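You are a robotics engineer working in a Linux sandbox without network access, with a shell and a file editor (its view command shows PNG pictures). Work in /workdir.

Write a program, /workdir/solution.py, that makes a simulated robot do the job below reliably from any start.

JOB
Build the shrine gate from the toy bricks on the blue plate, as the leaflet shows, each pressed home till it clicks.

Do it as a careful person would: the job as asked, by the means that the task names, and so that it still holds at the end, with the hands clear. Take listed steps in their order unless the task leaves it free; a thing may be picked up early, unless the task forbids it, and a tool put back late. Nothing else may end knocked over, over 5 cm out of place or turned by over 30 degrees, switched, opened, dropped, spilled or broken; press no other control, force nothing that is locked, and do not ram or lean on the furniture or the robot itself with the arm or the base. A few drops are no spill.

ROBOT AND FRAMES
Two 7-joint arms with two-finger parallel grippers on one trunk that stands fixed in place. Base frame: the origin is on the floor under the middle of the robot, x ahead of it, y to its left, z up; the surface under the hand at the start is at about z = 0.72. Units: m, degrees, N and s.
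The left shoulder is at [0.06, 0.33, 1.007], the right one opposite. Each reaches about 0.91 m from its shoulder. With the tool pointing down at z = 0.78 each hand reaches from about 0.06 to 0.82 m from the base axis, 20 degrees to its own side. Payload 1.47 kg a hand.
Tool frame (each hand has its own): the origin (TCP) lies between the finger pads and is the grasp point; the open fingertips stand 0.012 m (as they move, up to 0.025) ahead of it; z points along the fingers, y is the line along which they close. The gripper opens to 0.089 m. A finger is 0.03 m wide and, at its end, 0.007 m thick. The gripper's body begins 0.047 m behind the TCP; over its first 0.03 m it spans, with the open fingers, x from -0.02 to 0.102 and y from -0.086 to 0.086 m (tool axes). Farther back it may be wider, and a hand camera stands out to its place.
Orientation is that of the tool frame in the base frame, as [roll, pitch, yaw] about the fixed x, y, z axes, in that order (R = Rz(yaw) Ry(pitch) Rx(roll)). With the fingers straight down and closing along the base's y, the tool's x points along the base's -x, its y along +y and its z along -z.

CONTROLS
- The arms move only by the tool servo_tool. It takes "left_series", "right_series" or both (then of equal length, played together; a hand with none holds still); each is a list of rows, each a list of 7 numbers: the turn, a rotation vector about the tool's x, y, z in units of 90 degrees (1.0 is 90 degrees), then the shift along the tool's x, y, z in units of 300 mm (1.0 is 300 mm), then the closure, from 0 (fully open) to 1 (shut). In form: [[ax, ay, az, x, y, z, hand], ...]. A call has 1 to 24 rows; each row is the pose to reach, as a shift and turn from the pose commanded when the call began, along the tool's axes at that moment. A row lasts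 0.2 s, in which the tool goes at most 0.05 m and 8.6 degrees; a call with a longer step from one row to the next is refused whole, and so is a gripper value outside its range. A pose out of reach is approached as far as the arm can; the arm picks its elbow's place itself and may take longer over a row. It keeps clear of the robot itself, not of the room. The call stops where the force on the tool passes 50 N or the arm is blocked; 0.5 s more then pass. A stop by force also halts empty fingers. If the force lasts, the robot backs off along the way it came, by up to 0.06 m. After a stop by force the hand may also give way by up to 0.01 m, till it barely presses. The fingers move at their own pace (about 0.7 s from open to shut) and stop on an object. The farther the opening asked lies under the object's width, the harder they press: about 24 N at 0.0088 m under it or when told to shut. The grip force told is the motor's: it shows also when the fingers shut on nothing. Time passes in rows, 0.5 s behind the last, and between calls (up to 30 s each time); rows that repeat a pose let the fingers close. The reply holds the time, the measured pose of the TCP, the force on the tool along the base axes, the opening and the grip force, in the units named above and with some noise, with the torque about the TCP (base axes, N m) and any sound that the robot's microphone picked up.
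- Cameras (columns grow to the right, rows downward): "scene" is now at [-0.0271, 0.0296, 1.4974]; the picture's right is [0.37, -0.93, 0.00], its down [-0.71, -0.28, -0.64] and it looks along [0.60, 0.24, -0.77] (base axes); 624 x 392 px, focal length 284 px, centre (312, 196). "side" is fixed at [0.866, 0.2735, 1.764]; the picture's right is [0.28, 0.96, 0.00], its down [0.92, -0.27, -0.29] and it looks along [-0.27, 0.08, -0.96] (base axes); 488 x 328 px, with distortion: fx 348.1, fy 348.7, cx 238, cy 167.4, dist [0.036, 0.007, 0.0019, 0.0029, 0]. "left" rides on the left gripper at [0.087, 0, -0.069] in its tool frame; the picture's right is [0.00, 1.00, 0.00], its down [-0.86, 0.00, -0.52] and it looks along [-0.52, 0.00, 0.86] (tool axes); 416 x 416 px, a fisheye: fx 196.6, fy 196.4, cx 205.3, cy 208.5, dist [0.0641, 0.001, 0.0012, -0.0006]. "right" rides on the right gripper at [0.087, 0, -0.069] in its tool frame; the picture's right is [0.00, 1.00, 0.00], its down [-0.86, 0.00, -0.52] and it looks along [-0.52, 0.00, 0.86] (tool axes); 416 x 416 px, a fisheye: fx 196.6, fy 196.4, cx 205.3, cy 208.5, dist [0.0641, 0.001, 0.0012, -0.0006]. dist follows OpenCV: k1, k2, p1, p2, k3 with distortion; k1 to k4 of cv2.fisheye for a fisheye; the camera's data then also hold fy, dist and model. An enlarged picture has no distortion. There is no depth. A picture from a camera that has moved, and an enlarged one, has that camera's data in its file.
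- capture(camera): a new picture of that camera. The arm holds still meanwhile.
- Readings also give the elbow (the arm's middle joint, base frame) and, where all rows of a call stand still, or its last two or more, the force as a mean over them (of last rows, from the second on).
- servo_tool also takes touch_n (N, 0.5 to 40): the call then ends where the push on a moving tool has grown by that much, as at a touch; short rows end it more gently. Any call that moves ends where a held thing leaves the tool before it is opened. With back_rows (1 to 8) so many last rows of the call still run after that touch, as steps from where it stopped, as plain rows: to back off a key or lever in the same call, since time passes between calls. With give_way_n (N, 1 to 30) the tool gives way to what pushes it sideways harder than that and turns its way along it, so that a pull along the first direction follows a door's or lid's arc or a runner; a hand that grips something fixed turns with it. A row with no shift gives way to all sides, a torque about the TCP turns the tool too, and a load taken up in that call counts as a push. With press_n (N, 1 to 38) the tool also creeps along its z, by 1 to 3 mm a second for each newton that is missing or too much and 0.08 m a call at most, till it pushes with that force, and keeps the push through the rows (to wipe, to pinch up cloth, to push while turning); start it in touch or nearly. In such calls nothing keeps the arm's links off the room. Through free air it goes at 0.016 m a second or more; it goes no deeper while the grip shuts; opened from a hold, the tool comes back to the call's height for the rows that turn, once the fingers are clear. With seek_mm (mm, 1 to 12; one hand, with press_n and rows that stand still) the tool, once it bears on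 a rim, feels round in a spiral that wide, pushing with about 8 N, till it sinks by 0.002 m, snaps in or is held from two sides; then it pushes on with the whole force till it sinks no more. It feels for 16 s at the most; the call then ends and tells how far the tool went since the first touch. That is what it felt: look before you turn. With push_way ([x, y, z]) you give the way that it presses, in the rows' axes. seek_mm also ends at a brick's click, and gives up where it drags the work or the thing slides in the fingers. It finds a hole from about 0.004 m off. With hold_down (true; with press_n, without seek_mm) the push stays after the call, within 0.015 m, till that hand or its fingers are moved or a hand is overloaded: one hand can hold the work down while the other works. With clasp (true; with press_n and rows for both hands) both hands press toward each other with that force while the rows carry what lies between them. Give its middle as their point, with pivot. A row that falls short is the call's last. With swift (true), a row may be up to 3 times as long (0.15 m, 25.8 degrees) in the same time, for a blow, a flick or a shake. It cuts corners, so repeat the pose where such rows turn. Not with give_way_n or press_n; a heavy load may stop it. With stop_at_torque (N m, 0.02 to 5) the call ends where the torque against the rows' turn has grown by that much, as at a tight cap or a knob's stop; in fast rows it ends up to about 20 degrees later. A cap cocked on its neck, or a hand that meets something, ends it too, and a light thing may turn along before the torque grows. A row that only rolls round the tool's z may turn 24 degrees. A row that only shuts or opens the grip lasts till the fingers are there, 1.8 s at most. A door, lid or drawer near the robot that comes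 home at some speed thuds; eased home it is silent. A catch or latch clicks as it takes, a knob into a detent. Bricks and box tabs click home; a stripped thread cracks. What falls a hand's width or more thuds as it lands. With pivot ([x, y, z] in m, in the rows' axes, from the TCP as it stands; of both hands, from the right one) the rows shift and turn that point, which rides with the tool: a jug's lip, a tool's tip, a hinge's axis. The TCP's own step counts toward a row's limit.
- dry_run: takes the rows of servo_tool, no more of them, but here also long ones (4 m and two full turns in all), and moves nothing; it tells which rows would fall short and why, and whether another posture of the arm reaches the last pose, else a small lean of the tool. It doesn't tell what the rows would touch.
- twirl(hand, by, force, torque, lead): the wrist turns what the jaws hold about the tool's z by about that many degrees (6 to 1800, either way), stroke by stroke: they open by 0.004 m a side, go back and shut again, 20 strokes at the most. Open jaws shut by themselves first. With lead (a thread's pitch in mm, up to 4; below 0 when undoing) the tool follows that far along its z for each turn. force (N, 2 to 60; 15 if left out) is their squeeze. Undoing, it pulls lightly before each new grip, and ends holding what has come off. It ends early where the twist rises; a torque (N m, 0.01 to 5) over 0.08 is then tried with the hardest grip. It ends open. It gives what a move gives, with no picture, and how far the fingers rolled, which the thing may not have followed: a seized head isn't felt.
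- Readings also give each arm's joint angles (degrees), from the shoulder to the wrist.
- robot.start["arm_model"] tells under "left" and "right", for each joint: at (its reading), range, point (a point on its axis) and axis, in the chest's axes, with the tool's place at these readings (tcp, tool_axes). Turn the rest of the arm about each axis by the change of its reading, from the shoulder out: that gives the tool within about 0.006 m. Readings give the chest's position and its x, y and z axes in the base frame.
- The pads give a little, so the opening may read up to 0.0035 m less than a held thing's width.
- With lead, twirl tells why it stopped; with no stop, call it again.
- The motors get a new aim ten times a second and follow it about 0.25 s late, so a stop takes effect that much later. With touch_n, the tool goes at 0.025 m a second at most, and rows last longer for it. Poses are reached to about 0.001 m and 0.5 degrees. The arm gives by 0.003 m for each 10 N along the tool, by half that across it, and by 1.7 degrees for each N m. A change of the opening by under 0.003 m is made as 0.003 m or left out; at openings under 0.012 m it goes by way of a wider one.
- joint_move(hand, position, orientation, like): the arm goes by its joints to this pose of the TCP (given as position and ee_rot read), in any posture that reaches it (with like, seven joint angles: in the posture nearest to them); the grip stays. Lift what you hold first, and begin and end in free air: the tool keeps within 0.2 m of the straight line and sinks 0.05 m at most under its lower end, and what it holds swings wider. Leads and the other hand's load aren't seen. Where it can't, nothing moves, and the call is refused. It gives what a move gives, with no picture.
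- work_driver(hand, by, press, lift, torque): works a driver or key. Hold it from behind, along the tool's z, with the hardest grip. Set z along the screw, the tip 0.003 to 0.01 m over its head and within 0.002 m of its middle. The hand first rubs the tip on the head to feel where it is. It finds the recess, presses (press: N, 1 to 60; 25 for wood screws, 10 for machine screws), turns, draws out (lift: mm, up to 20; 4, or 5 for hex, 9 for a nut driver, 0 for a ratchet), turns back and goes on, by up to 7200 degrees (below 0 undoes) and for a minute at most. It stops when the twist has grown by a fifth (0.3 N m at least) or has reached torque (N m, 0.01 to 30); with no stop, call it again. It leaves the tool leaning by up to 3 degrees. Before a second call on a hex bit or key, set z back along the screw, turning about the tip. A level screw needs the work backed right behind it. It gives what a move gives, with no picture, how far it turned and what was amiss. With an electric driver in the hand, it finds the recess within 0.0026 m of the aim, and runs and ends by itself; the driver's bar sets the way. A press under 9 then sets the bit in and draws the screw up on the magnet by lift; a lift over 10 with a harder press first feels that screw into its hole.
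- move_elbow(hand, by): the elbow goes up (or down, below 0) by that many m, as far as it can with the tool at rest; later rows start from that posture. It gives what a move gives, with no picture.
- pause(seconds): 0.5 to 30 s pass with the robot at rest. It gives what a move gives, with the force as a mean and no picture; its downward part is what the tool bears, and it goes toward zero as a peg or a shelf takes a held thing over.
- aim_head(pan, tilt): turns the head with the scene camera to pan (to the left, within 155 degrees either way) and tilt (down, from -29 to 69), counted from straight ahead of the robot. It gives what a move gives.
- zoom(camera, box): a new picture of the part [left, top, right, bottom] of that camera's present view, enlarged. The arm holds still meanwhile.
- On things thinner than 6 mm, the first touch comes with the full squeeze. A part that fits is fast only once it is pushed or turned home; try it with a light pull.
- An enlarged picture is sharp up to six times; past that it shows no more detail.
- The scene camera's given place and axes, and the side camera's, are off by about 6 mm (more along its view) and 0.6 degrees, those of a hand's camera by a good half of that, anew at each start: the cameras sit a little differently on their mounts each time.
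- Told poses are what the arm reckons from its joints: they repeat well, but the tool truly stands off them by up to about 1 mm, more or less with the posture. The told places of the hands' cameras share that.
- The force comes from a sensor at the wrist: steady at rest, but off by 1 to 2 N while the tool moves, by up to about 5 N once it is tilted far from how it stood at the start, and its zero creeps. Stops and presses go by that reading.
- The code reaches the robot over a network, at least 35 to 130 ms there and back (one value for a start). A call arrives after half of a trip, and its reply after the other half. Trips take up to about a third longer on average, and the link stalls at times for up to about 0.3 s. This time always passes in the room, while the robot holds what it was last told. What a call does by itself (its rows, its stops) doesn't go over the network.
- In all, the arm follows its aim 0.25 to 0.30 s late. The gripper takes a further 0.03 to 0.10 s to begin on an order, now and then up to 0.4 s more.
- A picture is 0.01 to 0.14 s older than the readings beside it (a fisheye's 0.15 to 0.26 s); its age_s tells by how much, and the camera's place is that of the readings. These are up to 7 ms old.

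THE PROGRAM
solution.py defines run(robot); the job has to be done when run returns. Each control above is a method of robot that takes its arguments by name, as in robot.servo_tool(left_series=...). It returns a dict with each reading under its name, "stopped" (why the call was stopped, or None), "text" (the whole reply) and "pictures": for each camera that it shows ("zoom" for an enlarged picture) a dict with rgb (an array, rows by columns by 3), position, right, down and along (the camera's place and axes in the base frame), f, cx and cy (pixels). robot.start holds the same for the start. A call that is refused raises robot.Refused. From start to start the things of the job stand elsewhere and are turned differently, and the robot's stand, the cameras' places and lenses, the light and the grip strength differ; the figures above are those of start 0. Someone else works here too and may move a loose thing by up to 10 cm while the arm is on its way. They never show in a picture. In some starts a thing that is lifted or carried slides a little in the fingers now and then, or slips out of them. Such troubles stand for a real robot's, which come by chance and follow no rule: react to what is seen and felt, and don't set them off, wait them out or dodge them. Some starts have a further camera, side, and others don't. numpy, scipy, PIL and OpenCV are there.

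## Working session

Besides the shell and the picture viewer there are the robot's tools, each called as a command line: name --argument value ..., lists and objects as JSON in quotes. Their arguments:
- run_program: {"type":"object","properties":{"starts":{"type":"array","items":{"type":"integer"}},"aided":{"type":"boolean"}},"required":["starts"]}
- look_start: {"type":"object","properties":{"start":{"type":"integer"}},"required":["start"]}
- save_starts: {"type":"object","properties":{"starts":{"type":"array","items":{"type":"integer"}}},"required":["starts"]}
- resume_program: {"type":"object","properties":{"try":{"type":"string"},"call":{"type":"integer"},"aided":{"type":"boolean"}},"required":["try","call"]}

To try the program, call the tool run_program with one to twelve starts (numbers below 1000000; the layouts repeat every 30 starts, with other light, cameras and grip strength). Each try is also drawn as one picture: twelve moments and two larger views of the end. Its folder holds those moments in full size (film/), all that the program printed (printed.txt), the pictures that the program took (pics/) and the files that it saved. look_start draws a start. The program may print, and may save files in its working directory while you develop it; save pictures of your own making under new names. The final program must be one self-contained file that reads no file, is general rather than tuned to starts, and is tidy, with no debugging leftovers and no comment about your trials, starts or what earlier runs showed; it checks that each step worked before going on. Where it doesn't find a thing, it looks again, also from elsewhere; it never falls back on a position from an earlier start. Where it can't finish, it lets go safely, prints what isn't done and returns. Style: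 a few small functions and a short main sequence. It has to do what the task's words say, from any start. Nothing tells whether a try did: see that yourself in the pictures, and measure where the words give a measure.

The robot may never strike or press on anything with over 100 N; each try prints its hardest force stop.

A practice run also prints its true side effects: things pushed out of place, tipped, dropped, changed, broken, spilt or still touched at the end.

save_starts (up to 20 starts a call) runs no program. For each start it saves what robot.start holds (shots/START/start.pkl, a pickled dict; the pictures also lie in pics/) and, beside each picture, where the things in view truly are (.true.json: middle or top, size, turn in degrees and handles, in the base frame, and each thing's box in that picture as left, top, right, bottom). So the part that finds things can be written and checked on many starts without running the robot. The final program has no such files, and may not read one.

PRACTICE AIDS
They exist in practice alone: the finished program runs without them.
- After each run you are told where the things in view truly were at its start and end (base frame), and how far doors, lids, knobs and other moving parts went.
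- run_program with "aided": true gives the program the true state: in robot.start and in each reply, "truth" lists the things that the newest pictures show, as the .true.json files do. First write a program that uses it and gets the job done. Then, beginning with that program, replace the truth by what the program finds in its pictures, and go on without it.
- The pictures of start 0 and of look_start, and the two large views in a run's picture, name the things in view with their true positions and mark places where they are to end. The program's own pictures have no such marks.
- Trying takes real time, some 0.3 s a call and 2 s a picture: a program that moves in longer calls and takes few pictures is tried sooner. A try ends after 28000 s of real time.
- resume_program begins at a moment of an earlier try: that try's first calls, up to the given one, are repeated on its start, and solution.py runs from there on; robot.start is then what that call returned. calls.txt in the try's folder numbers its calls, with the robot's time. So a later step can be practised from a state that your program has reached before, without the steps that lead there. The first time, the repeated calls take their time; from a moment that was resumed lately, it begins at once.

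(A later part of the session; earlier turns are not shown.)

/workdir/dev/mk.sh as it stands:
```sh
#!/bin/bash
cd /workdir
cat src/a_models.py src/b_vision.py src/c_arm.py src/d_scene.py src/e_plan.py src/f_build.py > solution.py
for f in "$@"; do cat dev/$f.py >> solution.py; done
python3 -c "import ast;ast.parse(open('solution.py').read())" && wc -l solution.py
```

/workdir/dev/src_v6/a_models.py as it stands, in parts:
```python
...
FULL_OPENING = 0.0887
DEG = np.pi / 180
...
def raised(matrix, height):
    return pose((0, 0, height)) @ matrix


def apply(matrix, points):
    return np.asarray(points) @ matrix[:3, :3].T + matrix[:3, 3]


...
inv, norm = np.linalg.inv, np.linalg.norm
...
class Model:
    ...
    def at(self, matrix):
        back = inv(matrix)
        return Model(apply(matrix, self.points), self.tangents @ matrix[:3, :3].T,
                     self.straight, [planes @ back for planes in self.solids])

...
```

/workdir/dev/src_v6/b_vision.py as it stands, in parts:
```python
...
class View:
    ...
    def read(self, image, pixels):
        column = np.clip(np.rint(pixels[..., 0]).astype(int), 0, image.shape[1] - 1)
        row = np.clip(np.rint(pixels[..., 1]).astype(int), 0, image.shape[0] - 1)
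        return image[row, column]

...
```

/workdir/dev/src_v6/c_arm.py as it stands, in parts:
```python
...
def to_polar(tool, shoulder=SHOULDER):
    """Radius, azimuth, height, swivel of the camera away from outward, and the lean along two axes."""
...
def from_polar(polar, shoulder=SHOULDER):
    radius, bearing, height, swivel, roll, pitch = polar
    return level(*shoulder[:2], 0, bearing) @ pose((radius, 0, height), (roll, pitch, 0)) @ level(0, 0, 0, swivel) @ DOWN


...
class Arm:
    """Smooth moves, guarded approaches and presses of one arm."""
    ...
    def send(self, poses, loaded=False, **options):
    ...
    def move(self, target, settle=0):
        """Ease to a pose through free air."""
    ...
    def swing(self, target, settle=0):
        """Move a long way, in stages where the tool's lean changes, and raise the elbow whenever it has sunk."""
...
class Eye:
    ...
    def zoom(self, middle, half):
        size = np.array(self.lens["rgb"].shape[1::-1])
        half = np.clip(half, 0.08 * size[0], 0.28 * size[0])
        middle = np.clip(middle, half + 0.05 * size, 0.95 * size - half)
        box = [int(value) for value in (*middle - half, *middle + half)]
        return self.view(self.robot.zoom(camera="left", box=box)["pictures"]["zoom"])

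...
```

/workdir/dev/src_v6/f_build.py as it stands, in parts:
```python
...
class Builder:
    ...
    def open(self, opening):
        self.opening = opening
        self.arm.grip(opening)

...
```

View /tmp/m202.png

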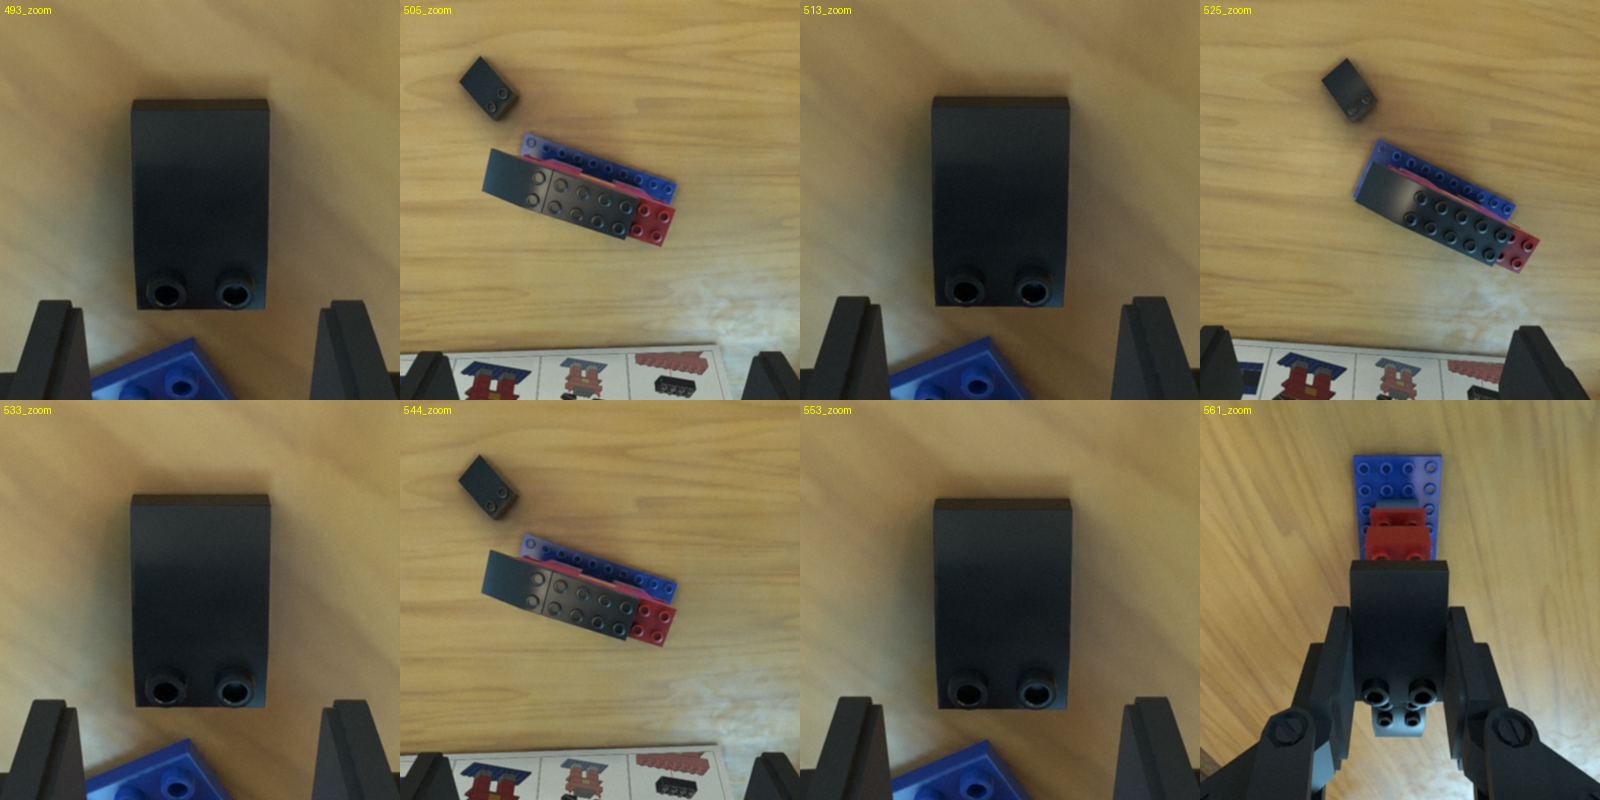

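```bash
cd /workdir; grep -n "HAND_BULK" -B12 -A14 src/a_models.py | sed -n 1,70p; cat src/c_arm.py; cat dev/debug.py
```

```text
192-
193-
194-def assembly(steps):
195-    return sum((step.kind.model.at(step.seat) for step in steps), BASE.model)
196-
197-
198-def tip_length(opening):
199-    """How far the fingertips stand ahead of the TCP: they swing on links as they close."""
200-    return np.sqrt(0.055 ** 2 - (opening / 2 - 0.009) ** 2) - 0.030
201-
202-
203-GRIPPER_BODY = block((-0.039, 0.039), (-0.05, 0.05), (-0.15, -0.047), 0.012)
204:HAND_BULK = (GRIPPER_BODY + block((0.04, 0.102), (-0.025, 0.025), (-0.12, -0.047), 0.012)
205-             + block((-0.05, 0.05), (-0.05, 0.05), (-0.26, -0.15), 0.025))
206-
207-
208-def fingers(opening):
209-    """Both fingers with their links, in the tool frame."""
210-    tip, inner = tip_length(opening), opening / 2
211-    finger = (block((-0.0155, 0.0155), (inner, inner + 0.0075), (tip - 0.016, tip), 0.005)
212-              + block((-0.0155, 0.0155), (inner, inner + 0.013), (tip - 0.036, tip - 0.016), 0.005)
213-              + block((-0.018, 0.018), (inner, inner + 0.022), (tip - 0.052, tip - 0.036), 0.008)
214-              + block((-0.02, 0.02), (inner, inner + 0.042), (-0.09, tip - 0.052), 0.008))
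215-    return finger + finger.at(level(0, 0, 0, np.pi))

# ---------------------------------------------------------------- arm and hand camera

def azimuth(point, shoulder=SHOULDER):
    return np.arctan2(point[1] - shoulder[1], point[0] - shoulder[0])


def to_polar(tool, shoulder=SHOULDER):
    """Radius, azimuth, height, swivel of the camera away from outward, and the lean along two axes."""
    bearing = azimuth(tool[:3, 3], shoulder)
    axis = np.cross((0, 0, -1), tool[:3, 2])
    lean = axis * np.arccos(np.clip(-tool[2, 2], -1, 1)) / max(norm(axis), 1e-9)
    swivel = wrap(yaw_of(pose(turn=-lean) @ tool) - bearing)
    return np.r_[norm((tool[:3, 3] - shoulder)[:2]), bearing, tool[2, 3], swivel, apply(level(0, 0, 0, -bearing), lean)[:2]]


def from_polar(polar, shoulder=SHOULDER):
    radius, bearing, height, swivel, roll, pitch = polar
    return level(*shoulder[:2], 0, bearing) @ pose((radius, 0, height), (roll, pitch, 0)) @ level(0, 0, 0, swivel) @ DOWN


def forearm(tool):
    """Points from the left arm's elbow, taken to point up, to its wrist."""
    wrist = tool[:3, 3] - 0.247 * tool[:3, 2] - SHOULDER
    across = wrist - tool[:3, 2] * (wrist @ tool[:3, 2])
    wrist -= 0.076 * across / norm(across)
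    span, way = norm(wrist), wrist / norm(wrist)
    out, up = (span ** 2 + UPPER_ARM ** 2 - FOREARM ** 2) / (2 * span), (0, 0, 1) - way * way[2]
    return SHOULDER + np.linspace(out * way + np.sqrt(max(0, UPPER_ARM ** 2 - out ** 2)) * up / norm(up), wrist, 10)


def span_of(tool):
    """How far the left arm's wrist is from its shoulder."""
    return norm(forearm(tool)[-1] - SHOULDER)


class Arm:
    """Smooth moves, guarded approaches and presses of one arm."""

    def __init__(self, robot, side):
        self.robot, self.side, self.closure, self.clicked, self.knocks = robot, side, 0.0, False, 0
        self.shoulder = SHOULDER * (1, 1 if side == "left" else -1, 1)
        self.note(robot.start)
        self.aim = self.tcp

    def note(self, reply):
        names = "position", "ee_rot", "gripper_width", "force", "elbow", "joint angles"
        position, angles, self.width, self.force, self.elbow, self.joints = (reply[f"{self.side}_{name}"] for name in names)
        self.tcp = pose(position, Rotation.from_euler("xyz", angles, degrees=True).as_rotvec())
        self.stopped = reply["stopped"]
        self.knocks += "blocked" in str(self.stopped)
        for sound in re.findall("click|pop", str(reply.get("heard"))):
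            self.clicked = sound == "click"

    def send(self, poses, loaded=False, **options):
        steps = inv(self.aim) @ np.array(poses)
        rows = [[*turn_of(step) / (np.pi / 2), *step[:3, 3] / 0.3, self.closure] for step in steps]
        try:
            self.note(self.robot.servo_tool(**{f"{self.side}_series": np.array(rows).tolist()}, **options))
        except self.robot.Refused as refusal:
            raise Setback(f"a move was refused ({refusal})") from refusal
        told, way = poses[-1], steps[-1, :3, 3]
        if self.stopped:
            share = (inv(self.aim) @ self.tcp)[:3, 3] @ way / max(way @ way, 1e-9)
            told = self.aim @ pose(share * way, share * turn_of(steps[-1]))
        gap = vector_of(inv(told) @ self.tcp)
        if loaded and not self.stopped:
            self.aim = told
        else:
            self.aim = told @ pose(0.3 * gap[:3], 0.3 * gap[3:]) if norm(gap[:3]) < 0.0015 else self.tcp

    def path(self, target, shares):
        start, end = to_polar(self.aim, self.shoulder), to_polar(target, self.shoulder)
        return [from_polar(start + (end - start) * share, self.shoulder) for share in shares]

    def extent(self, target, stride):
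        """In how many rows of that stride the way can be made."""
        way = np.array(self.path(target, np.linspace(0, 1, 9)))
        steps = inv(way[:-1]) @ way[1:]
        return 8 * max(max(norm(step[:3, 3]) / stride, norm(turn_of(step)) / (8 * DEG)) for step in steps)

    def move(self, target, settle=0):
        """Ease to a pose through free air."""
        while self.extent(target, 0.04) > 13:
            self.move(self.path(target, [0.5])[0])
        count = int(1.5 * self.extent(target, 0.04)) + 2
        shares = np.minimum(np.arange(1, count + settle + 1) / count, 1)
        self.send(self.path(target, shares ** 2 * (3 - 2 * shares)))
        if self.stopped or norm(self.tcp[:3, 3] - target[:3, 3]) > 0.01:
            raise Setback(f"the {self.side} arm did not get where it should ({self.stopped or 'it fell short'})")

    def swing(self, target, settle=0):
        """Move a long way, in stages where the tool's lean changes, and raise the elbow whenever it has sunk."""
        stages = int(norm(to_polar(target)[4:] - to_polar(self.aim)[4:]) / (15 * DEG)) + 1
        for stage in self.path(target, np.arange(1, stages + 1) / stages):
            self.move(stage, settle)
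            if self.elbow[2] < forearm(self.tcp)[0, 2] - 0.012:
                self.note(self.robot.move_elbow(hand=self.side, by=0.2))
                self.move(stage, settle)

    def unflip(self):
        """A strong lean can flip the wrist over, and then it soon meets its limits. Turn it back high over the table."""
        if self.joints[5] > 10 and abs(self.joints[4]) < 100:
            return
        with contextlib.suppress(Setback):
            self.move(raised(self.aim, 1.15 - self.aim[2, 3]))
        with contextlib.suppress(self.robot.Refused):
            self.note(self.robot.joint_move(hand=self.side, position=[0.62, self.shoulder[1], 1.15],
                                            orientation=[180, 0, 0], like=[0, 15, 0, 90, 0, 75, 0]))
        self.aim = self.tcp

    def approach(self, target, touch, stride=0.002, settle=0):
        """Go slowly to a pose; tell whether something was touched on the way."""
        count = min(20, int(self.extent(target, stride)) + 1)
        self.send(self.path(target, np.minimum(np.arange(1, count + settle + 1) / count, 1)), touch_n=touch)
        return bool(self.stopped)

    def push(self, start, force):
        """Bear down with about that force. The loaded arm yields upward and outward and tilts, so aim the other way."""
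        polar = to_polar(start, self.shoulder)
        radius, polar[2] = polar[0], self.tcp[2, 3]
        inward = 0.35 - (polar[2] - 0.8) - 0.6 * (radius - 0.63)
        tilt = (0.045 + 0.165 * (polar[2] - 0.8)) * DEG
        self.send([from_polar(polar + force * np.array([-0.0008 * inward, 0, -0.0008, 0, 0, tilt]), self.shoulder)] * 2, loaded=True)

    def press(self, home, most, jam=np.inf):
        """Push harder and harder till it clicks or the tool is past the height of home.

        Give up early, and tell False, where the tool sticks higher than jam over its home.
        """
        start, zero, first = self.aim, self.force[2], self.tcp[2, 3] - home
        for force in np.r_[5.3:27:5.3, 29.5:most + 5:2.5]:
            self.push(start, force)
            height = self.tcp[2, 3] - home
            self.clicked &= height < max(0.0015, first - 0.0015)
            stuck = force > 15 and height > max(jam, first - 0.0008)
            if stuck or self.clicked or self.stopped or height < -0.0015 or self.force[2] - zero > most - 2:
                break
        self.push(start, 0)
        return not stuck

    def grip(self, opening):
        self.closure = float(np.clip(1 - opening / FULL_OPENING, 0, 1))
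        self.send([self.aim])


class Eye:
    """The left hand's camera."""

    def __init__(self, robot, arm):
        self.robot, self.arm, self.lens = robot, arm, robot.start["pictures"]["left"]
        self.on_tool, self.mount = inv(arm.tcp) @ camera_pose(self.lens), np.eye(4)

    def view(self, picture):
        return View(picture, self.mount, (GRIPPER_BODY + fingers(self.arm.width)).at(self.arm.tcp).solids)

    def wide(self):
        return self.view(self.robot.capture(camera="left")["pictures"]["left"])

    def zoom(self, middle, half):
        size = np.array(self.lens["rgb"].shape[1::-1])
        half = np.clip(half, 0.08 * size[0], 0.28 * size[0])
        middle = np.clip(middle, half + 0.05 * size, 0.95 * size - half)
        box = [int(value) for value in (*middle - half, *middle + half)]
        return self.view(self.robot.zoom(camera="left", box=box)["pictures"]["zoom"])

    def look_at(self, points, margin=12):
        pixels = through_lens(self.lens, apply(inv(self.arm.tcp @ self.on_tool @ self.mount), points))
        return self.zoom((pixels.min(0) + pixels.max(0)) / 2, np.ptp(pixels, axis=0).max() / 2 + margin)

    def calibrate(self, sightings, base):
        """Find how the camera sits on its mount from (view, pose) fits of the base plate; give the misfit in pixels."""
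        corners = grid((-0.08, 0.08), (-0.032, 0.032), [PLATE])

        def misses(state):
            mount, plate = pose(state[:3], state[3:6]), raised(base @ level(*state[6:8], 0, state[9]), state[8])
            seen = [through_lens(view.lens, apply(inv(view.told @ mount) @ plate, corners))
                    - view.project(apply(fit, corners)) for view, fit in sightings]
            return np.r_[np.ravel(seen), state / (*[0.004] * 3, *[0.5 * DEG] * 3, 0.02, 0.02, 0.0005, 0.1)]

        result = least_squares(misses, np.zeros(10), x_scale=0.001)
        self.mount = pose(result.x[:3], result.x[3:6])
        return np.sqrt(np.mean(result.fun[:-10] ** 2))


# ======== debugging layer (development only)
import pickle as _pk, time as _tm, os as _os
np.set_printoptions(precision=2, suppress=True, linewidth=200)
_U = np.array([1e3] * 3 + [1 / DEG] * 3)
class _Proxy:
    def __init__(s, robot):
        s._r = robot; s.start = robot.start; s.Refused = robot.Refused; s.log = []; s.states = []; s.n = 0; s.truth = robot.start.get('truth'); s.time = 0
    def __getattr__(s, name):
        f = getattr(s._r, name)
        def call(**kw):
            r = f(**kw); s.n += 1; s.time = r.get('time', s.time)
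            if r.get('pictures'): s.truth = r.get('truth')
            s.log.append((name, kw, r)); s.states.append(_state()); return r
        return call
_P = None; _B = None; _step = None
_KINDS = [BASE, *LOOSE_KINDS]
def _state():
    b = _B
    if b is None or not hasattr(b, 'eye'): return None
    pc = lambda p: p and (_KINDS.index(p.kind), p.pose.copy())
    return dict(base=b.scene.base, built=len(b.scene.built), loose=[pc(p) for p in b.scene.loose], room=b.scene.room, held=pc(b.held), mount=b.eye.mount, closure=b.arm.closure, opening=b.opening)
_init = Builder.__init__
def _dinit(s, robot):
    global _B
    _B = s; _init(s, robot)
Builder.__init__ = _dinit
def _resume(robot, folder, call, state_at=None):
    start, log, states = _pk.load(open(f'/workdir/{folder}/log.pkl', 'rb'))
    now = robot.start; robot.start = start; b = Builder(robot)
    b.arm.note(now if 'left_position' in now else [r for _, _, r in log[:call] if 'left_position' in r][-1]); b.arm.aim = b.arm.tcp
    st = states[(state_at or call) - 1]; pc = lambda p: p and Piece(_KINDS[p[0]], p[1])
    b.scene.base, b.scene.built, b.scene.loose, b.scene.room = st['base'], LEAFLET[:st['built']], [pc(p) for p in st['loose']], st['room']
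    b.held, b.eye.mount, b.arm.closure = pc(st['held']), st['mount'], st['closure']; b.opening = st['opening']
    robot.log, robot.states, robot.n = log[:call], states[:call], call
    return b
def _say(*a): print(f'[{_P.n} {_P.time:.0f}s]', *a)
def _draw(view, model, M, tag):
    im = cv2.resize(view.rgb.astype(np.uint8), None, fx=2, fy=2, interpolation=cv2.INTER_CUBIC)
    seen, px, n = view.edges(model.at(M))
    for u in px * 2 + .5: cv2.circle(im, tuple(u.round().astype(int)), 1, (0, 255, 0), -1)
    cv2.imwrite(f'ov_{_P.n:03d}_{tag}.jpg', im[..., ::-1])
_support = support
_last = []
def support(views, model, M):
    q = _support(views, model, M)
    _last.append(int(q * 100))
    return q
_polish = polish
def polish(views, model, fit, slack, anchor=None):
    n = len(_last); q, M = _polish(views, model, fit, slack, anchor); del _last[n:]
    _last.append(f'P{q * 100:.0f}'); _draw(views[-1], model, M, 'h' if anchor is not None else 'b'); return q, M
_bf = best_fit
def best_fit(*a):
    n = len(_last); r = _bf(*a); del _last[n:]; _last.append(int(r[0] * 100)); return r
_send = Arm.send
def _dsend(s, poses, **o):
    _send(s, poses, **o); r = _P.log[-1][2]
    if o or s.stopped or r.get('heard') or len(poses) == 1:
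        off = ''
        if getattr(_B, "held", None) and _step and _B.scene.base is not None:
            seat = _B.scene.base @ _step.seat; e = inv(seat) @ s.tcp @ _B.held.pose
            if norm(e[:3, 3]) < 0.03: off = f'off {e[:3, 3] * 1e3} tilt {e[:2, 2] / DEG} yaw {wrap(4 * yaw_of(e)) / 4 / DEG:.1f}'
        _say('   ', o.get('touch_n', 'L' * len(o)), 'z=%.4f' % s.tcp[2, 3], off, 'F', s.force, 'w', s.width, (s.stopped or '').split(':')[-1][:22], r.get('heard') or '')
Arm.send = _dsend
def _wrap(cls, name, post=None, pre=None):
    f = getattr(cls, name)
    def g(s, *a, **k):
        _last.clear(); c = pre(s, *a) if pre else None; t = _tm.process_time()
        try: r = f(s, *a, **k)
        except Setback as e:
            if post: _say(name, 'FAILED', e, _last)
            raise
        if post: _say(name, post(s, c, r, *a), _last, 'cpu %.1f' % (_tm.process_time() - t))
        return r
    setattr(cls, name, g)
_wrap(Eye, 'calibrate', lambda s, c, r, *a: f'rms {r:.2f} {vector_of(s.mount) * _U}')
_wrap(Scene, 'find_base', lambda s, c, r, *a: f'{s.base[:3, 3] * 1e3} {yaw_of(s.base) / DEG:.1f}')
_PU = [1e3, 1 / DEG, 1e3, 1 / DEG, 1 / DEG, 1 / DEG]
def _pp(p): return f"{p.kind.name.replace(' ', '')}({p.pose[0, 3]:.3f},{p.pose[1, 3]:.3f}," + (f"{yaw_of(p.pose) / DEG:.0f})" if p.standing else f"z{p.pose[2, 3]:.3f},up{p.pose[2, :3]})")
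_wrap(Scene, 'find_pieces', lambda s, c, r, *a: ' '.join(map(_pp, s.loose)))
_wrap(Scene, 'trace_of', lambda s, c, r, v, col: f'{col} {r}')
def _top(): return max([int(str(v).lstrip('P')) for v in _last], default=0)
def _fallen(s, c, r, views, kinds):
    if r:
        print('fallen', _P.n, _pp(s.loose[-1]), _top())
        for k in (1, 3, 5): _draw(views[k], s.loose[-1].kind.model, s.loose[-1].pose, f'fallen{k}')
    m = _top(); _last.clear(); return f'{r} {m}'
_wrap(Scene, 'add_stray', _fallen)
_wrap(Builder, 'pick', lambda s, c, r, g: f'w {s.arm.width}',
      lambda s, g: _say('PICK', _pp(g.piece), 'polar', to_polar(g.tool) * _PU, 'open', g.opening))
_wrap(Builder, 'feel_height', lambda s, c, r, *a: f'rise {(s.held.pose[2, 3] - c) * 1e3:.2f}', lambda s, *a: s.held.pose[2, 3])
_wrap(Builder, 'sight', lambda s, c, r, *a: f'held {vector_of(s.held.pose @ inv(c[0])) * _U} base {vector_of(inv(c[1]) @ s.scene.base) * _U}',
      lambda s, *a: (s.held.pose.copy(), s.scene.base.copy()))
_wrap(Builder, 'tamp', lambda s, c, r, *a: (print('tamp', len(s.scene.built), _P.n, r, 'clicks', c, s.arm.clicked), r)[1], lambda s, *a: s.arm.clicked)
_wrap(Builder, 'press_on', lambda s, c, r, *a: r or print('miss', len(s.scene.built), _P.n))
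def _pre_build(s, st):
    global _step
    _step = st; _say('==== STEP', LEAFLET.index(st), st.kind.name)
_wrap(Builder, 'build_in', None, _pre_build)
_wrap(Builder, 'put_down', lambda s, c, r, *a: f'{s.scene.loose[-1].pose[:2, 3] * 1e3} polar {to_polar(s.arm.tcp) * _PU}')
_wrap(Builder, 'recover', None, lambda s: print('  recover at', _P.n, 'step', len(s.scene.built)))
_wrap(Builder, 'carry_leaflet', None, lambda s, a, b: print('carry', _P.n, (vector_of(a) * _U).round(), '->', (vector_of(b) * _U).round()))
_run = run
def run(robot):
    global _P
    _P = _Proxy(robot)
    import sys as _sys
    _o = _sys.stdout; _sys.stdout = open('dbg.txt', 'w', buffering=1)
    try: _run(_P)
    finally:
        _pk.dump((_P.start, _P.log, _P.states), open('log.pkl', 'wb')); _say('end; cpu %.0f' % _tm.process_time())
        _sys.stdout = _o; print(''.join(l[:110].rstrip() + '\n' for l in open('dbg.txt') if not l.startswith('[')), end='')
```

```bash
cd /workdir; grep -n "finger met" runs/0[23]*/dbg.txt | cut -c1-120 | head -20; grep -B8 -A1 "Setback: a finger met" runs/035_start139/dbg.txt | cut -c1-260; cat dev/x_flip.py
```

```text
runs/025_start105/dbg.txt:157:[310 1023s] pick FAILED a finger met something on the way down [91, 'P91']
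runs/025_start105/dbg.txt:158:Setback: a finger met something on the way down.
runs/035_start139/dbg.txt:260:[385 627s] pick FAILED a finger met something on the way down [84, 'P85']
runs/035_start139/dbg.txt:261:Setback: a finger met something on the way down.
[377 612s]     L z=0.8576  F [0.1, 0.8, 1.4] w 0.0  
tamp 10 378 True clicks False True
[378 613s] tamp True [] cpu 0.1
[378 613s] ==== STEP 11 black 2x4 brick
[378 613s] PICK black2x4brick(0.554,0.274,87) polar [497.03  -6.49 750.67 -86.48   0.     0.  ] open 0.042
[379 614s]      z=0.8786  F [0.1, 0.4, 0.5] w 0.0417  
[385 627s]     4 z=0.7826  F [0.0, 0.7, 0.6] w 0.0417  the force on the tool 
[385 627s] pick FAILED a finger met something on the way down [84, 'P85']
Setback: a finger met something on the way down.
  recover at 385 step 11

def _run(robot):
    n = int(round(robot.start['time'] > 375)) * 19 + 180
    b = _resume(robot, 'runs/035_start133', n)
    s0 = Arm.note
    def note(s, r):
        s0(s, r); print(_P.n, _P.log[-1][0][:6], (to_polar(s.tcp) * _PU).round(), np.round(s.elbow, 2), np.round(r['left_joint angles']), r['time'])
    Arm.note = note
    b.overview()
```

```bash
cd /workdir; cat > dev/x_touch.py <<'E'

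def _run(robot):
    arm = Arm(robot, 'left'); arm.closure = 1 - 0.042 / FULL_OPENING
    t0 = arm.tcp
    print('start', t0[:3, 3], to_polar(t0) * _PU, arm.force, arm.width, arm.joints)
    for k in range(1, 11):
        arm.send([raised(t0, -0.003 * k)] * 2)
        r = _P.log[-1][2]
        print(k, arm.tcp[:3, 3] * 1e3, arm.force, r['left_moment'], arm.stopped)
        if norm(arm.force) > 8: break
    robot.capture(camera='scene'); robot.zoom(camera='scene', box=[270, 120, 370, 220])
E
dev/mk.sh debug x_touch
```

```text
1514 solution.py
```

resume_program --try "038_start202" --call 472 --aided true

```text
start 202: the program ran to its end; ended at 851 s after 12 calls; force stops 1, the hardest at 50 N; side effects: none; picture: runs/039_start202/film.png
truly, at the start (base frame, m): blue base plate middle [0.676, 0.339, 0.725], turned 71.0 degrees; grey two-by-two brick middle [0.596, 0.578, 0.732], turned -94.0 degrees; grey two-by-two brick middle [0.695, 0.042, 0.732], turned -79.0 degrees; red two-by-two brick middle [0.555, 0.411, 0.732], turned -90.0 degrees; red two-by-two brick middle [0.582, 0.662, 0.732], turned -50.0 degrees; red two-by-two brick middle [0.576, 0.342, 0.732], turned -84.0 degrees; red two-by-two brick middle [0.645, 0.123, 0.732], turned -107.0 degrees; red two-by-eight building plate middle [0.481, 0.071, 0.725], turned -105.0 degrees; yellow two-by-two brick middle [0.544, 0.542, 0.732], turned -75.0 degrees; red two-by-two brick middle [0.736, 0.502, 0.732], turned -124.0 degrees; red two-by-two brick middle [0.649, 0.482, 0.732], turned 88.0 degrees; red two-by-eight brick middle [0.807, 0.135, 0.732], turned 104.0 degrees; black two-by-four brick middle [0.563, 0.264, 0.732], turned -88.0 degrees; black two-by-three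 sloped brick middle [0.679, 0.195, 0.732], turned -73.0 degrees; black two-by-three sloped brick middle [0.81, 0.47, 0.732], turned 51.0 degrees; leaflet middle [0.388, 0.395, 0.853], turned 92.0 degrees
truly, at the end (base frame, m): blue base plate middle [0.671, 0.336, 0.725], turned 72.0 degrees; grey two-by-two brick middle [0.681, 0.366, 0.738], turned 162.0 degrees; grey two-by-two brick middle [0.661, 0.305, 0.738], turned -18.0 degrees; red two-by-two brick middle [0.661, 0.305, 0.757], turned -18.0 degrees; red two-by-two brick middle [0.661, 0.305, 0.802], turned 162.0 degrees; red two-by-two brick middle [0.681, 0.367, 0.757], turned -18.0 degrees; red two-by-two brick middle [0.681, 0.367, 0.802], turned -18.0 degrees; red two-by-eight building plate middle [0.671, 0.336, 0.789], turned -108.0 degrees; yellow two-by-two brick middle [0.671, 0.336, 0.802], turned -18.0 degrees; red two-by-two brick middle [0.661, 0.305, 0.777], turned -108.0 degrees; red two-by-two brick middle [0.681, 0.367, 0.777], turned 162.0 degrees; red two-by-eight brick middle [0.671, 0.336, 0.821], turned 72.0 degrees; black two-by-four brick middle [0.671, 0.336, 0.841], turned -108.0 degrees; black two-by-three sloped brick middle [0.705, 0.444, 0.736], turned -55.0 degrees; black two-by-three sloped brick middle [0.765, 0.436, 0.732], turned 44.0 degrees; leaflet middle [0.388, 0.395, 0.853], turned 92.0 degrees
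start [0.76 0.43 0.78] [707.36   8.22 778.5   35.38   0.06  -0.08] [-0.7, 0.0, -0.4] 0.0425 [-6.1, 63.8, -4.6,
1 [759.9 431.2 775.8] [-0.5, 0.0, -0.5] [0.01, -0.07, -0.01] None
2 [760.2 430.2 772.7] [-0.4, 0.2, -0.3] [-0.02, -0.05, -0.01] None
3 [759.6 430.9 769.5] [-0.4, 0.0, -0.5] [0.01, -0.06, 0.0] None
4 [759.8 430.8 766.4] [-0.3, 0.1, -0.2] [0.0, -0.04, 0.0] None
5 [759.9 431.3 763.4] [-0.6, -0.1, -0.6] [0.02, -0.08, -0.01] None
6 [759.6 431.3 760.7] [-0.6, -0.1, -0.4] [0.02, -0.09, 0.0] None
7 [760.1 431.2 757.1] [-0.2, -0.1, -0.5] [0.03, -0.03, -0.01] None
8 [760.4 431.2 756. ] [0.0, 0.1, 2.1] [-0.07, 0.13, 0.0] None
9 [760.8 430.9 755.2] [-0.6, 0.7, 6.9] [-0.26, 0.28, -0.02] None
10 [758.4 431.3 744.3] [-0.1, 0.7, 1.4] [-0.02, -0.18, 0.01] stopped in row 2 (left hand): the force on the to
```

```bash
cd /workdir; ls runs/039_start202/pics | tail -6; grep -v "^\[" runs/035_start139/dbg.txt | head; grep -n "find_base" runs/035_start139/dbg.txt | cut -c1-120; grep -B4 "pick FAILED a finger" runs/025_start105/dbg.txt | cut -c1-200
```

```text
527_scene.json
527_scene.png
528_zoom.json
528_zoom.png
fallen 29 red2x2brick(0.554,0.409,-1) 66
fallen 38 red2x2brick(0.551,0.361,83) 68
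tamp 3 163 True clicks False True
miss 10 351
tamp 10 378 True clicks False True
Setback: a finger met something on the way down.
  recover at 385 step 11
fallen 406 black2x4brick(0.554,0.274,87) 67
The shrine gate is built.
1:[13 23s] find_base [640.92 322.55 720.  ] 91.7 [49] cpu 5.0
3:[20 42s] find_base [640.53 325.66 720.  ] 91.7 [56] cpu 4.5
264:[397 644s] find_base [637.95 325.77 720.  ] 92.5 [57] cpu 7.3
[304 1013s] ==== STEP 1 grey 2x2 brick
[304 1013s] PICK grey2x2brick(0.618,0.566,72) polar [605.85  22.98 750.67 -40.55   0.     0.  ] open 0.042
[305 1014s]      z=0.8023  F [0.3, -0.5, -0.8] w 0.0425  
[310 1023s]     4 z=0.7713  F [0.2, -0.7, 0.6] w 0.0425  the force on the tool 
[310 1023s] pick FAILED a finger met something on the way down [91, 'P91']
```

View /workdir/runs/039_start202/pics/528_zoom.png

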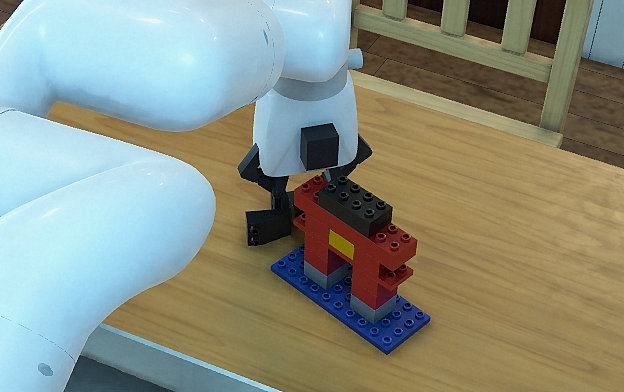

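```bash
cd /workdir; cat > dev/x_back.py <<'E'

def _run(robot):
    arm = Arm(robot, 'left'); arm.closure = 1 - 0.042 / FULL_OPENING
    arm.move(raised(arm.aim, 0.2))
    shots = []
    for sw, pitch in ((0, 0), (90, 0), (-90, 0), (45, 0)):
        arm.swing(from_polar((0.55, -28 * DEG, 1.12, sw * DEG, 0, pitch * DEG)), settle=3)
        pic = robot.capture(camera='scene')['pictures']['scene']
        mid = apply(arm.tcp, (0, 0, -0.09)) - pic['position']
        u = pic['cx'] + pic['f'] * (mid @ pic['right']) / (mid @ pic['along']); v = pic['cy'] + pic['f'] * (mid @ pic['down']) / (mid @ pic['along'])
        box = [int(max(0, u - 80)), int(max(0, v - 60)), int(u + 80), int(max(0, v - 60) + 120)]
        print(box)
        shots.append((arm.tcp, robot.zoom(camera='scene', box=box)['pictures']['zoom']))
    _pk.dump(shots, open('shots.pkl', 'wb'))
E
dev/mk.sh debug x_back
```

```text
1517 solution.py
```

resume_program --try "038_start202" --call 472 --aided true

```text
start 202: the program crashed; ended at 842 s after 1 calls; force stops 0; side effects: none; picture: runs/040_start202/film.png
truly, at the start (base frame, m): blue base plate middle [0.676, 0.339, 0.725], turned 71.0 degrees; grey two-by-two brick middle [0.596, 0.578, 0.732], turned -94.0 degrees; grey two-by-two brick middle [0.695, 0.042, 0.732], turned -79.0 degrees; red two-by-two brick middle [0.555, 0.411, 0.732], turned -90.0 degrees; red two-by-two brick middle [0.582, 0.662, 0.732], turned -50.0 degrees; red two-by-two brick middle [0.576, 0.342, 0.732], turned -84.0 degrees; red two-by-two brick middle [0.645, 0.123, 0.732], turned -107.0 degrees; red two-by-eight building plate middle [0.481, 0.071, 0.725], turned -105.0 degrees; yellow two-by-two brick middle [0.544, 0.542, 0.732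], turned -75.0 degrees; red two-by-two brick middle [0.736, 0.502, 0.732], turned -124.0 degrees; red two-by-two brick middle [0.649, 0.482, 0.732], turned 88.0 degrees; red two-by-eight brick middle [0.807, 0.135, 0.732], turned 104.0 degrees; black two-by-four brick middle [0.563, 0.264, 0.732], turned -88.0 degrees; black two-by-three sloped brick middle [0.679, 0.195, 0.732], turned -73.0 degrees; black two-by-three sloped brick middle [0.81, 0.47, 0.732], turned 51.0 degrees; leaflet middle [0.388, 0.395, 0.853], turned 92.0 degrees
truly, at the end (base frame, m): blue base plate middle [0.672, 0.337, 0.725], turned 72.0 degrees; grey two-by-two brick middle [0.682, 0.368, 0.738], turned 162.0 degrees; grey two-by-two brick middle [0.662, 0.307, 0.738], turned -18.0 degrees; red two-by-two brick middle [0.662, 0.307, 0.757], turned -18.0 degrees; red two-by-two brick middle [0.662, 0.307, 0.802], turned 162.0 degrees; red two-by-two brick middle [0.682, 0.368, 0.757], turned -18.0 degrees; red two-by-two brick middle [0.682, 0.368, 0.802], turned -18.0 degrees; red two-by-eight building plate middle [0.672, 0.337, 0.789], turned -108.0 degrees; yellow two-by-two brick middle [0.672, 0.337, 0.802], turned -18.0 degrees; red two-by-two brick middle [0.662, 0.307, 0.776], turned -108.0 degrees; red two-by-two brick middle [0.682, 0.368, 0.777], turned 162.0 degrees; red two-by-eight brick middle [0.672, 0.337, 0.821], turned 72.0 degrees; black two-by-four brick middle [0.672, 0.337, 0.841], turned -108.0 degrees; black two-by-three sloped brick middle [0.69, 0.39, 0.841], turned 72.0 degrees; black two-by-three sloped brick middle [0.765, 0.436, 0.732], turned 44.0 degrees; leaflet middle [0.388, 0.395, 0.853], turned 92.0 degrees
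Traceback (most recent call last):
  File "solution.py", line 1500, in run
    try: _run(_P)
         ~~~~^^^^
  File "solution.py", line 1507, in _run
    arm.move(raised(arm.aim, 0.2))
    ~~~~~~~~^^^^^^^^^^^^^^^^^^^^^^
  File "solution.py", line 516, in move
    raise Setback(f"the {self.side} arm did not get where it should ({self.stopped or 'it fell short'})")
<run_path>.Setback: the left arm did not get where it should (it fell short)
```

```bash
cd /workdir; sed -i 's/    arm.move(raised(arm.aim, 0.2))/    arm.move(raised(arm.aim, 0.12)); p = to_polar(arm.aim); p[0] = 0.6; p[2] = 0.95; arm.move(from_polar(p))/' dev/x_back.py; dev/mk.sh debug x_back
```

```text
1517 solution.py
```

resume_program --try "038_start202" --call 472 --aided true

```text
start 202: the program ran to its end; ended at 870 s after 16 calls; force stops 0; side effects: none; picture: runs/041_start202/film.png
truly, at the start (base frame, m): blue base plate middle [0.676, 0.339, 0.725], turned 71.0 degrees; grey two-by-two brick middle [0.596, 0.578, 0.732], turned -94.0 degrees; grey two-by-two brick middle [0.695, 0.042, 0.732], turned -79.0 degrees; red two-by-two brick middle [0.555, 0.411, 0.732], turned -90.0 degrees; red two-by-two brick middle [0.582, 0.662, 0.732], turned -50.0 degrees; red two-by-two brick middle [0.576, 0.342, 0.732], turned -84.0 degrees; red two-by-two brick middle [0.645, 0.123, 0.732], turned -107.0 degrees; red two-by-eight building plate middle [0.481, 0.071, 0.725], turned -105.0 degrees; yellow two-by-two brick middle [0.544, 0.542, 0.732], turned -75.0 degrees; red two-by-two brick middle [0.736, 0.502, 0.732], turned -124.0 degrees; red two-by-two brick middle [0.649, 0.482, 0.732], turned 88.0 degrees; red two-by-eight brick middle [0.807, 0.135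, 0.732], turned 104.0 degrees; black two-by-four brick middle [0.563, 0.264, 0.732], turned -88.0 degrees; black two-by-three sloped brick middle [0.679, 0.195, 0.732], turned -73.0 degrees; black two-by-three sloped brick middle [0.81, 0.47, 0.732], turned 51.0 degrees; leaflet middle [0.388, 0.395, 0.853], turned 92.0 degrees
truly, at the end (base frame, m): blue base plate middle [0.672, 0.337, 0.725], turned 72.0 degrees; grey two-by-two brick middle [0.682, 0.368, 0.738], turned 162.0 degrees; grey two-by-two brick middle [0.662, 0.307, 0.738], turned -18.0 degrees; red two-by-two brick middle [0.662, 0.307, 0.757], turned -18.0 degrees; red two-by-two brick middle [0.662, 0.307, 0.802], turned 162.0 degrees; red two-by-two brick middle [0.682, 0.368, 0.757], turned -18.0 degrees; red two-by-two brick middle [0.682, 0.368, 0.802], turned -18.0 degrees; red two-by-eight building plate middle [0.672, 0.337, 0.789], turned -108.0 degrees; yellow two-by-two brick middle [0.672, 0.337, 0.802], turned -18.0 degrees; red two-by-two brick middle [0.662, 0.307, 0.776], turned -108.0 degrees; red two-by-two brick middle [0.682, 0.368, 0.777], turned 162.0 degrees; red two-by-eight brick middle [0.672, 0.337, 0.821], turned 72.0 degrees; black two-by-four brick middle [0.672, 0.337, 0.841], turned -108.0 degrees; black two-by-three sloped brick middle [0.69, 0.39, 0.841], turned 72.0 degrees; black two-by-three sloped brick middle [0.765, 0.436, 0.732], turned 44.0 degrees; toy mallet middle [0.25, -0.264, 0.859], turned 90.0 degrees
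```

```bash
cd /workdir; cat > dev/t40.py <<'E'
import sys, pickle, numpy as np, cv2
g = {}
exec(''.join(open(f'src/{n}.py').read() for n in ('a_models', 'b_vision', 'c_arm')), g)
shots = pickle.load(open('runs/041_start202/shots.pkl', 'rb'))
ims = []
for tcp, pic in shots:
    im = cv2.resize(pic['rgb'].astype(np.uint8), None, fx=1.5, fy=1.5, interpolation=cv2.INTER_CUBIC)
    m = (g['HAND_BULK'] + g['fingers'](0.042)).at(tcp)
    P = m.points - pic['position']; z = P @ pic['along']
    u = (pic['cx'] + pic['f'] * (P @ pic['right']) / z) * 1.5; v = (pic['cy'] + pic['f'] * (P @ pic['down']) / z) * 1.5
    for a, b in zip(u, v): cv2.circle(im, (int(a), int(b)), 1, (0, 255, 0), -1)
    ims.append(im[:700, 100:830])
h = min(i.shape[0] for i in ims); w = min(i.shape[1] for i in ims)
ims = [i[:h, :w] for i in ims]
cv2.imwrite('/tmp/back.png', np.vstack([np.hstack(ims[:2]), np.hstack(ims[2:])])[..., ::-1])
E
python3 dev/t40.py
```

```text
(no output)
```

View /tmp/back.png

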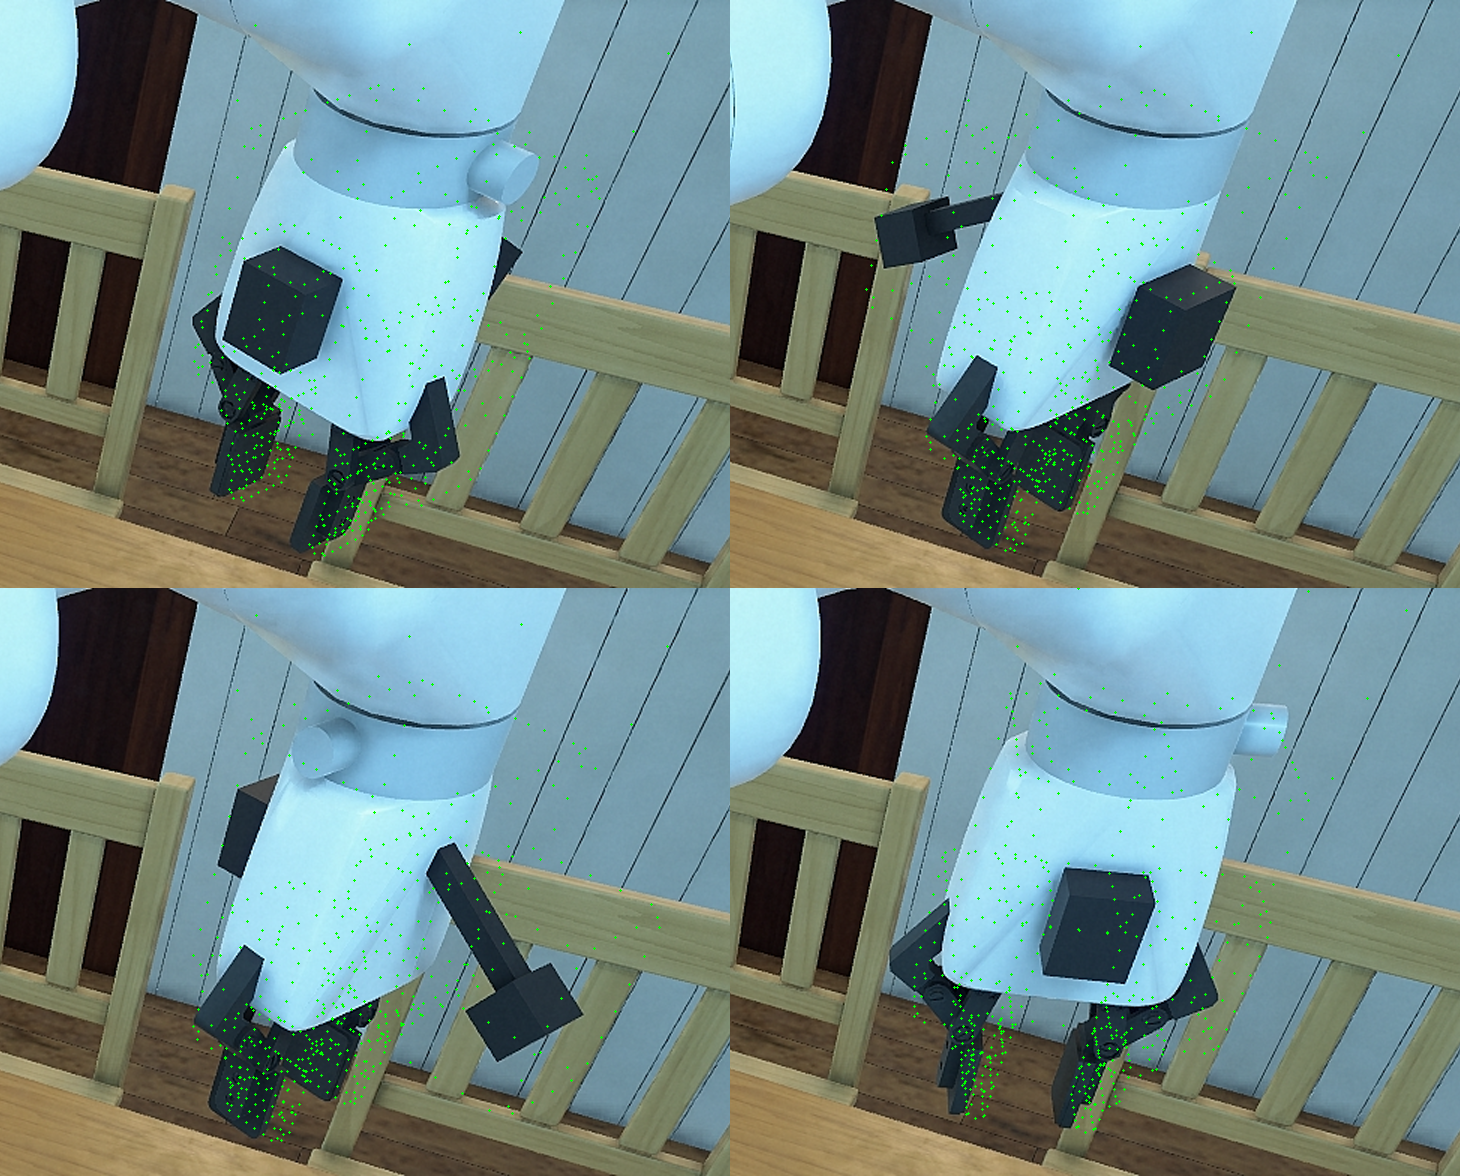

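```bash
cd /workdir; cat > dev/t41.py <<'E'
import pickle, numpy as np
from scipy.optimize import least_squares
shots = pickle.load(open('runs/041_start202/shots.pkl', 'rb'))
# corners: (sy, top)
obs = {0: [((1,1),(244,264)),((-1,1),(304,292)),((-1,0),(279,373)),((1,0),(223,340))],
       1: [((1,1),(1185-730,310)),((-1,1),(1236-730,287)),((1,0),(1154-730,390)),((-1,0),(1208-730,363))],
       3: [((1,1),(1066-730,896-588)),((-1,1),(1154-730,903-588)),((-1,0),(1125-730,983-588)),((1,0),(1043-730,975-588))]}
def res(s, sg):
    x, y, z0, z1 = s[:4]; out = []
    for k, lst in obs.items():
        tcp, pic = shots[k]
        for (sy, top), (u, v) in lst:
            P = (tcp @ [x, sg * sy * y, z1 if top else z0, 1])[:3] - pic['position'] - s[4:7]
            z = P @ pic['along']
            out += [(pic['cx'] + pic['f'] * (P @ pic['right']) / z) * 1.5 - 100 - u, (pic['cy'] + pic['f'] * (P @ pic['down']) / z) * 1.5 - v]
    return np.r_[out, s[4:7] / 0.006]
for sg in (1, -1):
    r = least_squares(res, [-0.05, 0.017, -0.08, -0.12, 0, 0, 0], args=(sg,), x_scale=0.001)
    print(r.x.round(4), np.sqrt(np.mean(r.fun ** 2)))
E
python3 dev/t41.py; grep -n "HAND_BULK\|GRIPPER_BODY" src/*.py | cut -c1-170; cat dev/t11.py | head -40
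```

```text
[-0.0544 -0.0155 -0.0789 -0.1132  0.0012 -0.0082  0.0006] 1.3492302130373544
[-0.0544  0.0155 -0.0789 -0.1132  0.0012 -0.0082  0.0006] 1.349230213037392
src/a_models.py:203:GRIPPER_BODY = block((-0.039, 0.039), (-0.05, 0.05), (-0.15, -0.047), 0.012)
src/a_models.py:204:HAND_BULK = (GRIPPER_BODY + block((0.04, 0.102), (-0.025, 0.025), (-0.12, -0.047), 0.012)
src/c_arm.py:155:        return View(picture, self.mount, (GRIPPER_BODY + fingers(self.arm.width)).at(self.arm.tcp).solids)
src/e_plan.py:18:    return HAND_BULK + fingers(opening)
src/e_plan.py:137:        if cost == np.inf or clearance(np.eye(4), HAND_BULK.solids, grasp.held.model.points) < 0.004:
import sys;sys.path.insert(0,'dev')
from t3 import *
from multiprocessing import Pool
PU=np.array([1e3,1/DEG,1e3,1/DEG,1/DEG,1/DEG])
def scene_of(i):
    sc=Scene();big=np.zeros((len(MAP_X),len(MAP_Y)),bool)
    for t in things(i):
        M=level(*t['centre'][:2],TABLE,t['yaw']*DEG);k=[v for n,v in NAMES.items() if n in t['name']]
        if 'blue' in t['name']: sc.base=M
        elif k: sc.loose.append(Piece(k[0],M))
        else: big|=(abs(apply(inv(M),CELLS)[:,:2])<np.array(t['size'][:2])/2).all(1).reshape(big.shape)
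    sc.room=(ndimage.distance_transform_edt(~big)-ndimage.distance_transform_edt(big))*CELL
    return sc
def f(i):
    sc=scene_of(i);out=[];t0=time.process_time();minroom=1
    awk=[p for p in sc.loose if shut_out(sc,p)]
    for n,step in enumerate(LEAFLET):
        for _ in range(14):
            wanted=[p for p in sc.loose if p.kind is step.kind]
            g=grasp_to_fetch(sc,[p for p in sc.loose if p in awk])
            if not g:
                g=grasp_to_build(sc,wanted,step)
                if g: break
                nb=[p for p in sc.loose if p not in wanted and any(clearance(o.pose,o.kind.model.solids,p.model.points)<0.025 for o in wanted)]
                g=grasp_to_fetch(sc,wanted) or grasp_to_fetch(sc,nb)
            if not g: return i,out,'FAIL',step.kind.name
            sc.loose.remove(g.piece);T=free_spot(sc,g.held,g.opening,g.tool);P=Piece(g.piece.kind,T@g.held.pose)
            sc.loose.append(P.levelled());a,b=to_polar(g.tool)*PU,to_polar(T)*PU
            out.append(f"{n}:{g.piece.kind.name.split()[1]} r{a[0]:.0f} roll{abs(np.degrees(np.arcsin(g.tool[2,1]))):.0f} p{abs(np.degrees(np.arcsin(g.tool[2,0]))):.0f}>{b[0]:.0f}"+(f" t{t:.0f}" if (t:=np.degrees(np.arccos(min(1,P.pose[2,2]))))>1 else ''))
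        else: return i,out,'LOOP'
        minroom=min(minroom,sc.room_at(apply(g.tool,hand(g.opening).points)).min())
        sc.loose.remove(g.piece);sc.built.append(step)
    return i,'; '.join(out),round(minroom*1e3),round(time.process_time()-t0)
if __name__=='__main__':
    with Pool(2) as p:
        for r in p.imap(f,range(30)): print(*r,flush=True)
```

```bash
cd /workdir; cat > dev/t42.py <<'E'
import pickle, numpy as np, cv2
shots = pickle.load(open('runs/041_start202/shots.pkl', 'rb'))
off = np.array([0.0012, -0.0082, 0.0006])
tcp, pic = shots[3]
rgb = pic['rgb'].astype(np.uint8)
# resample the tool's plane x = -0.006 into a metric picture, 6 px per mm
S = 6000; ys = np.arange(-0.1, 0.1, 1 / S); zs = np.arange(-0.12, 0.04, 1 / S)
Y, Z = np.meshgrid(ys, zs)
P = np.stack([np.full_like(Y, -0.006), Y, Z], -1) @ tcp[:3, :3].T + tcp[:3, 3] - pic['position'] - off
z = P @ pic['along']
im = cv2.remap(rgb, (pic['cx'] + pic['f'] * (P @ pic['right']) / z).astype(np.float32), (pic['cy'] + pic['f'] * (P @ pic['down']) / z).astype(np.float32), cv2.INTER_CUBIC)
for v in range(-100, 101, 10):
    cv2.line(im, (int((v / 1e3 + 0.1) * S), 0), (int((v / 1e3 + 0.1) * S), 2000), (255, 255, 0), 1); cv2.putText(im, str(v), (int((v / 1e3 + 0.1) * S) + 2, 14), 0, 0.45, (255, 0, 0))
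for v in range(-120, 41, 10):
    cv2.line(im, (0, int((v / 1e3 + 0.12) * S)), (2000, int((v / 1e3 + 0.12) * S)), (255, 255, 0), 1); cv2.putText(im, str(v), (2, int((v / 1e3 + 0.12) * S) - 2), 0, 0.45, (255, 0, 0))
cv2.imwrite('/tmp/plane.png', im[..., ::-1])
E
python3 dev/t42.py
```

```text
(no output)
```

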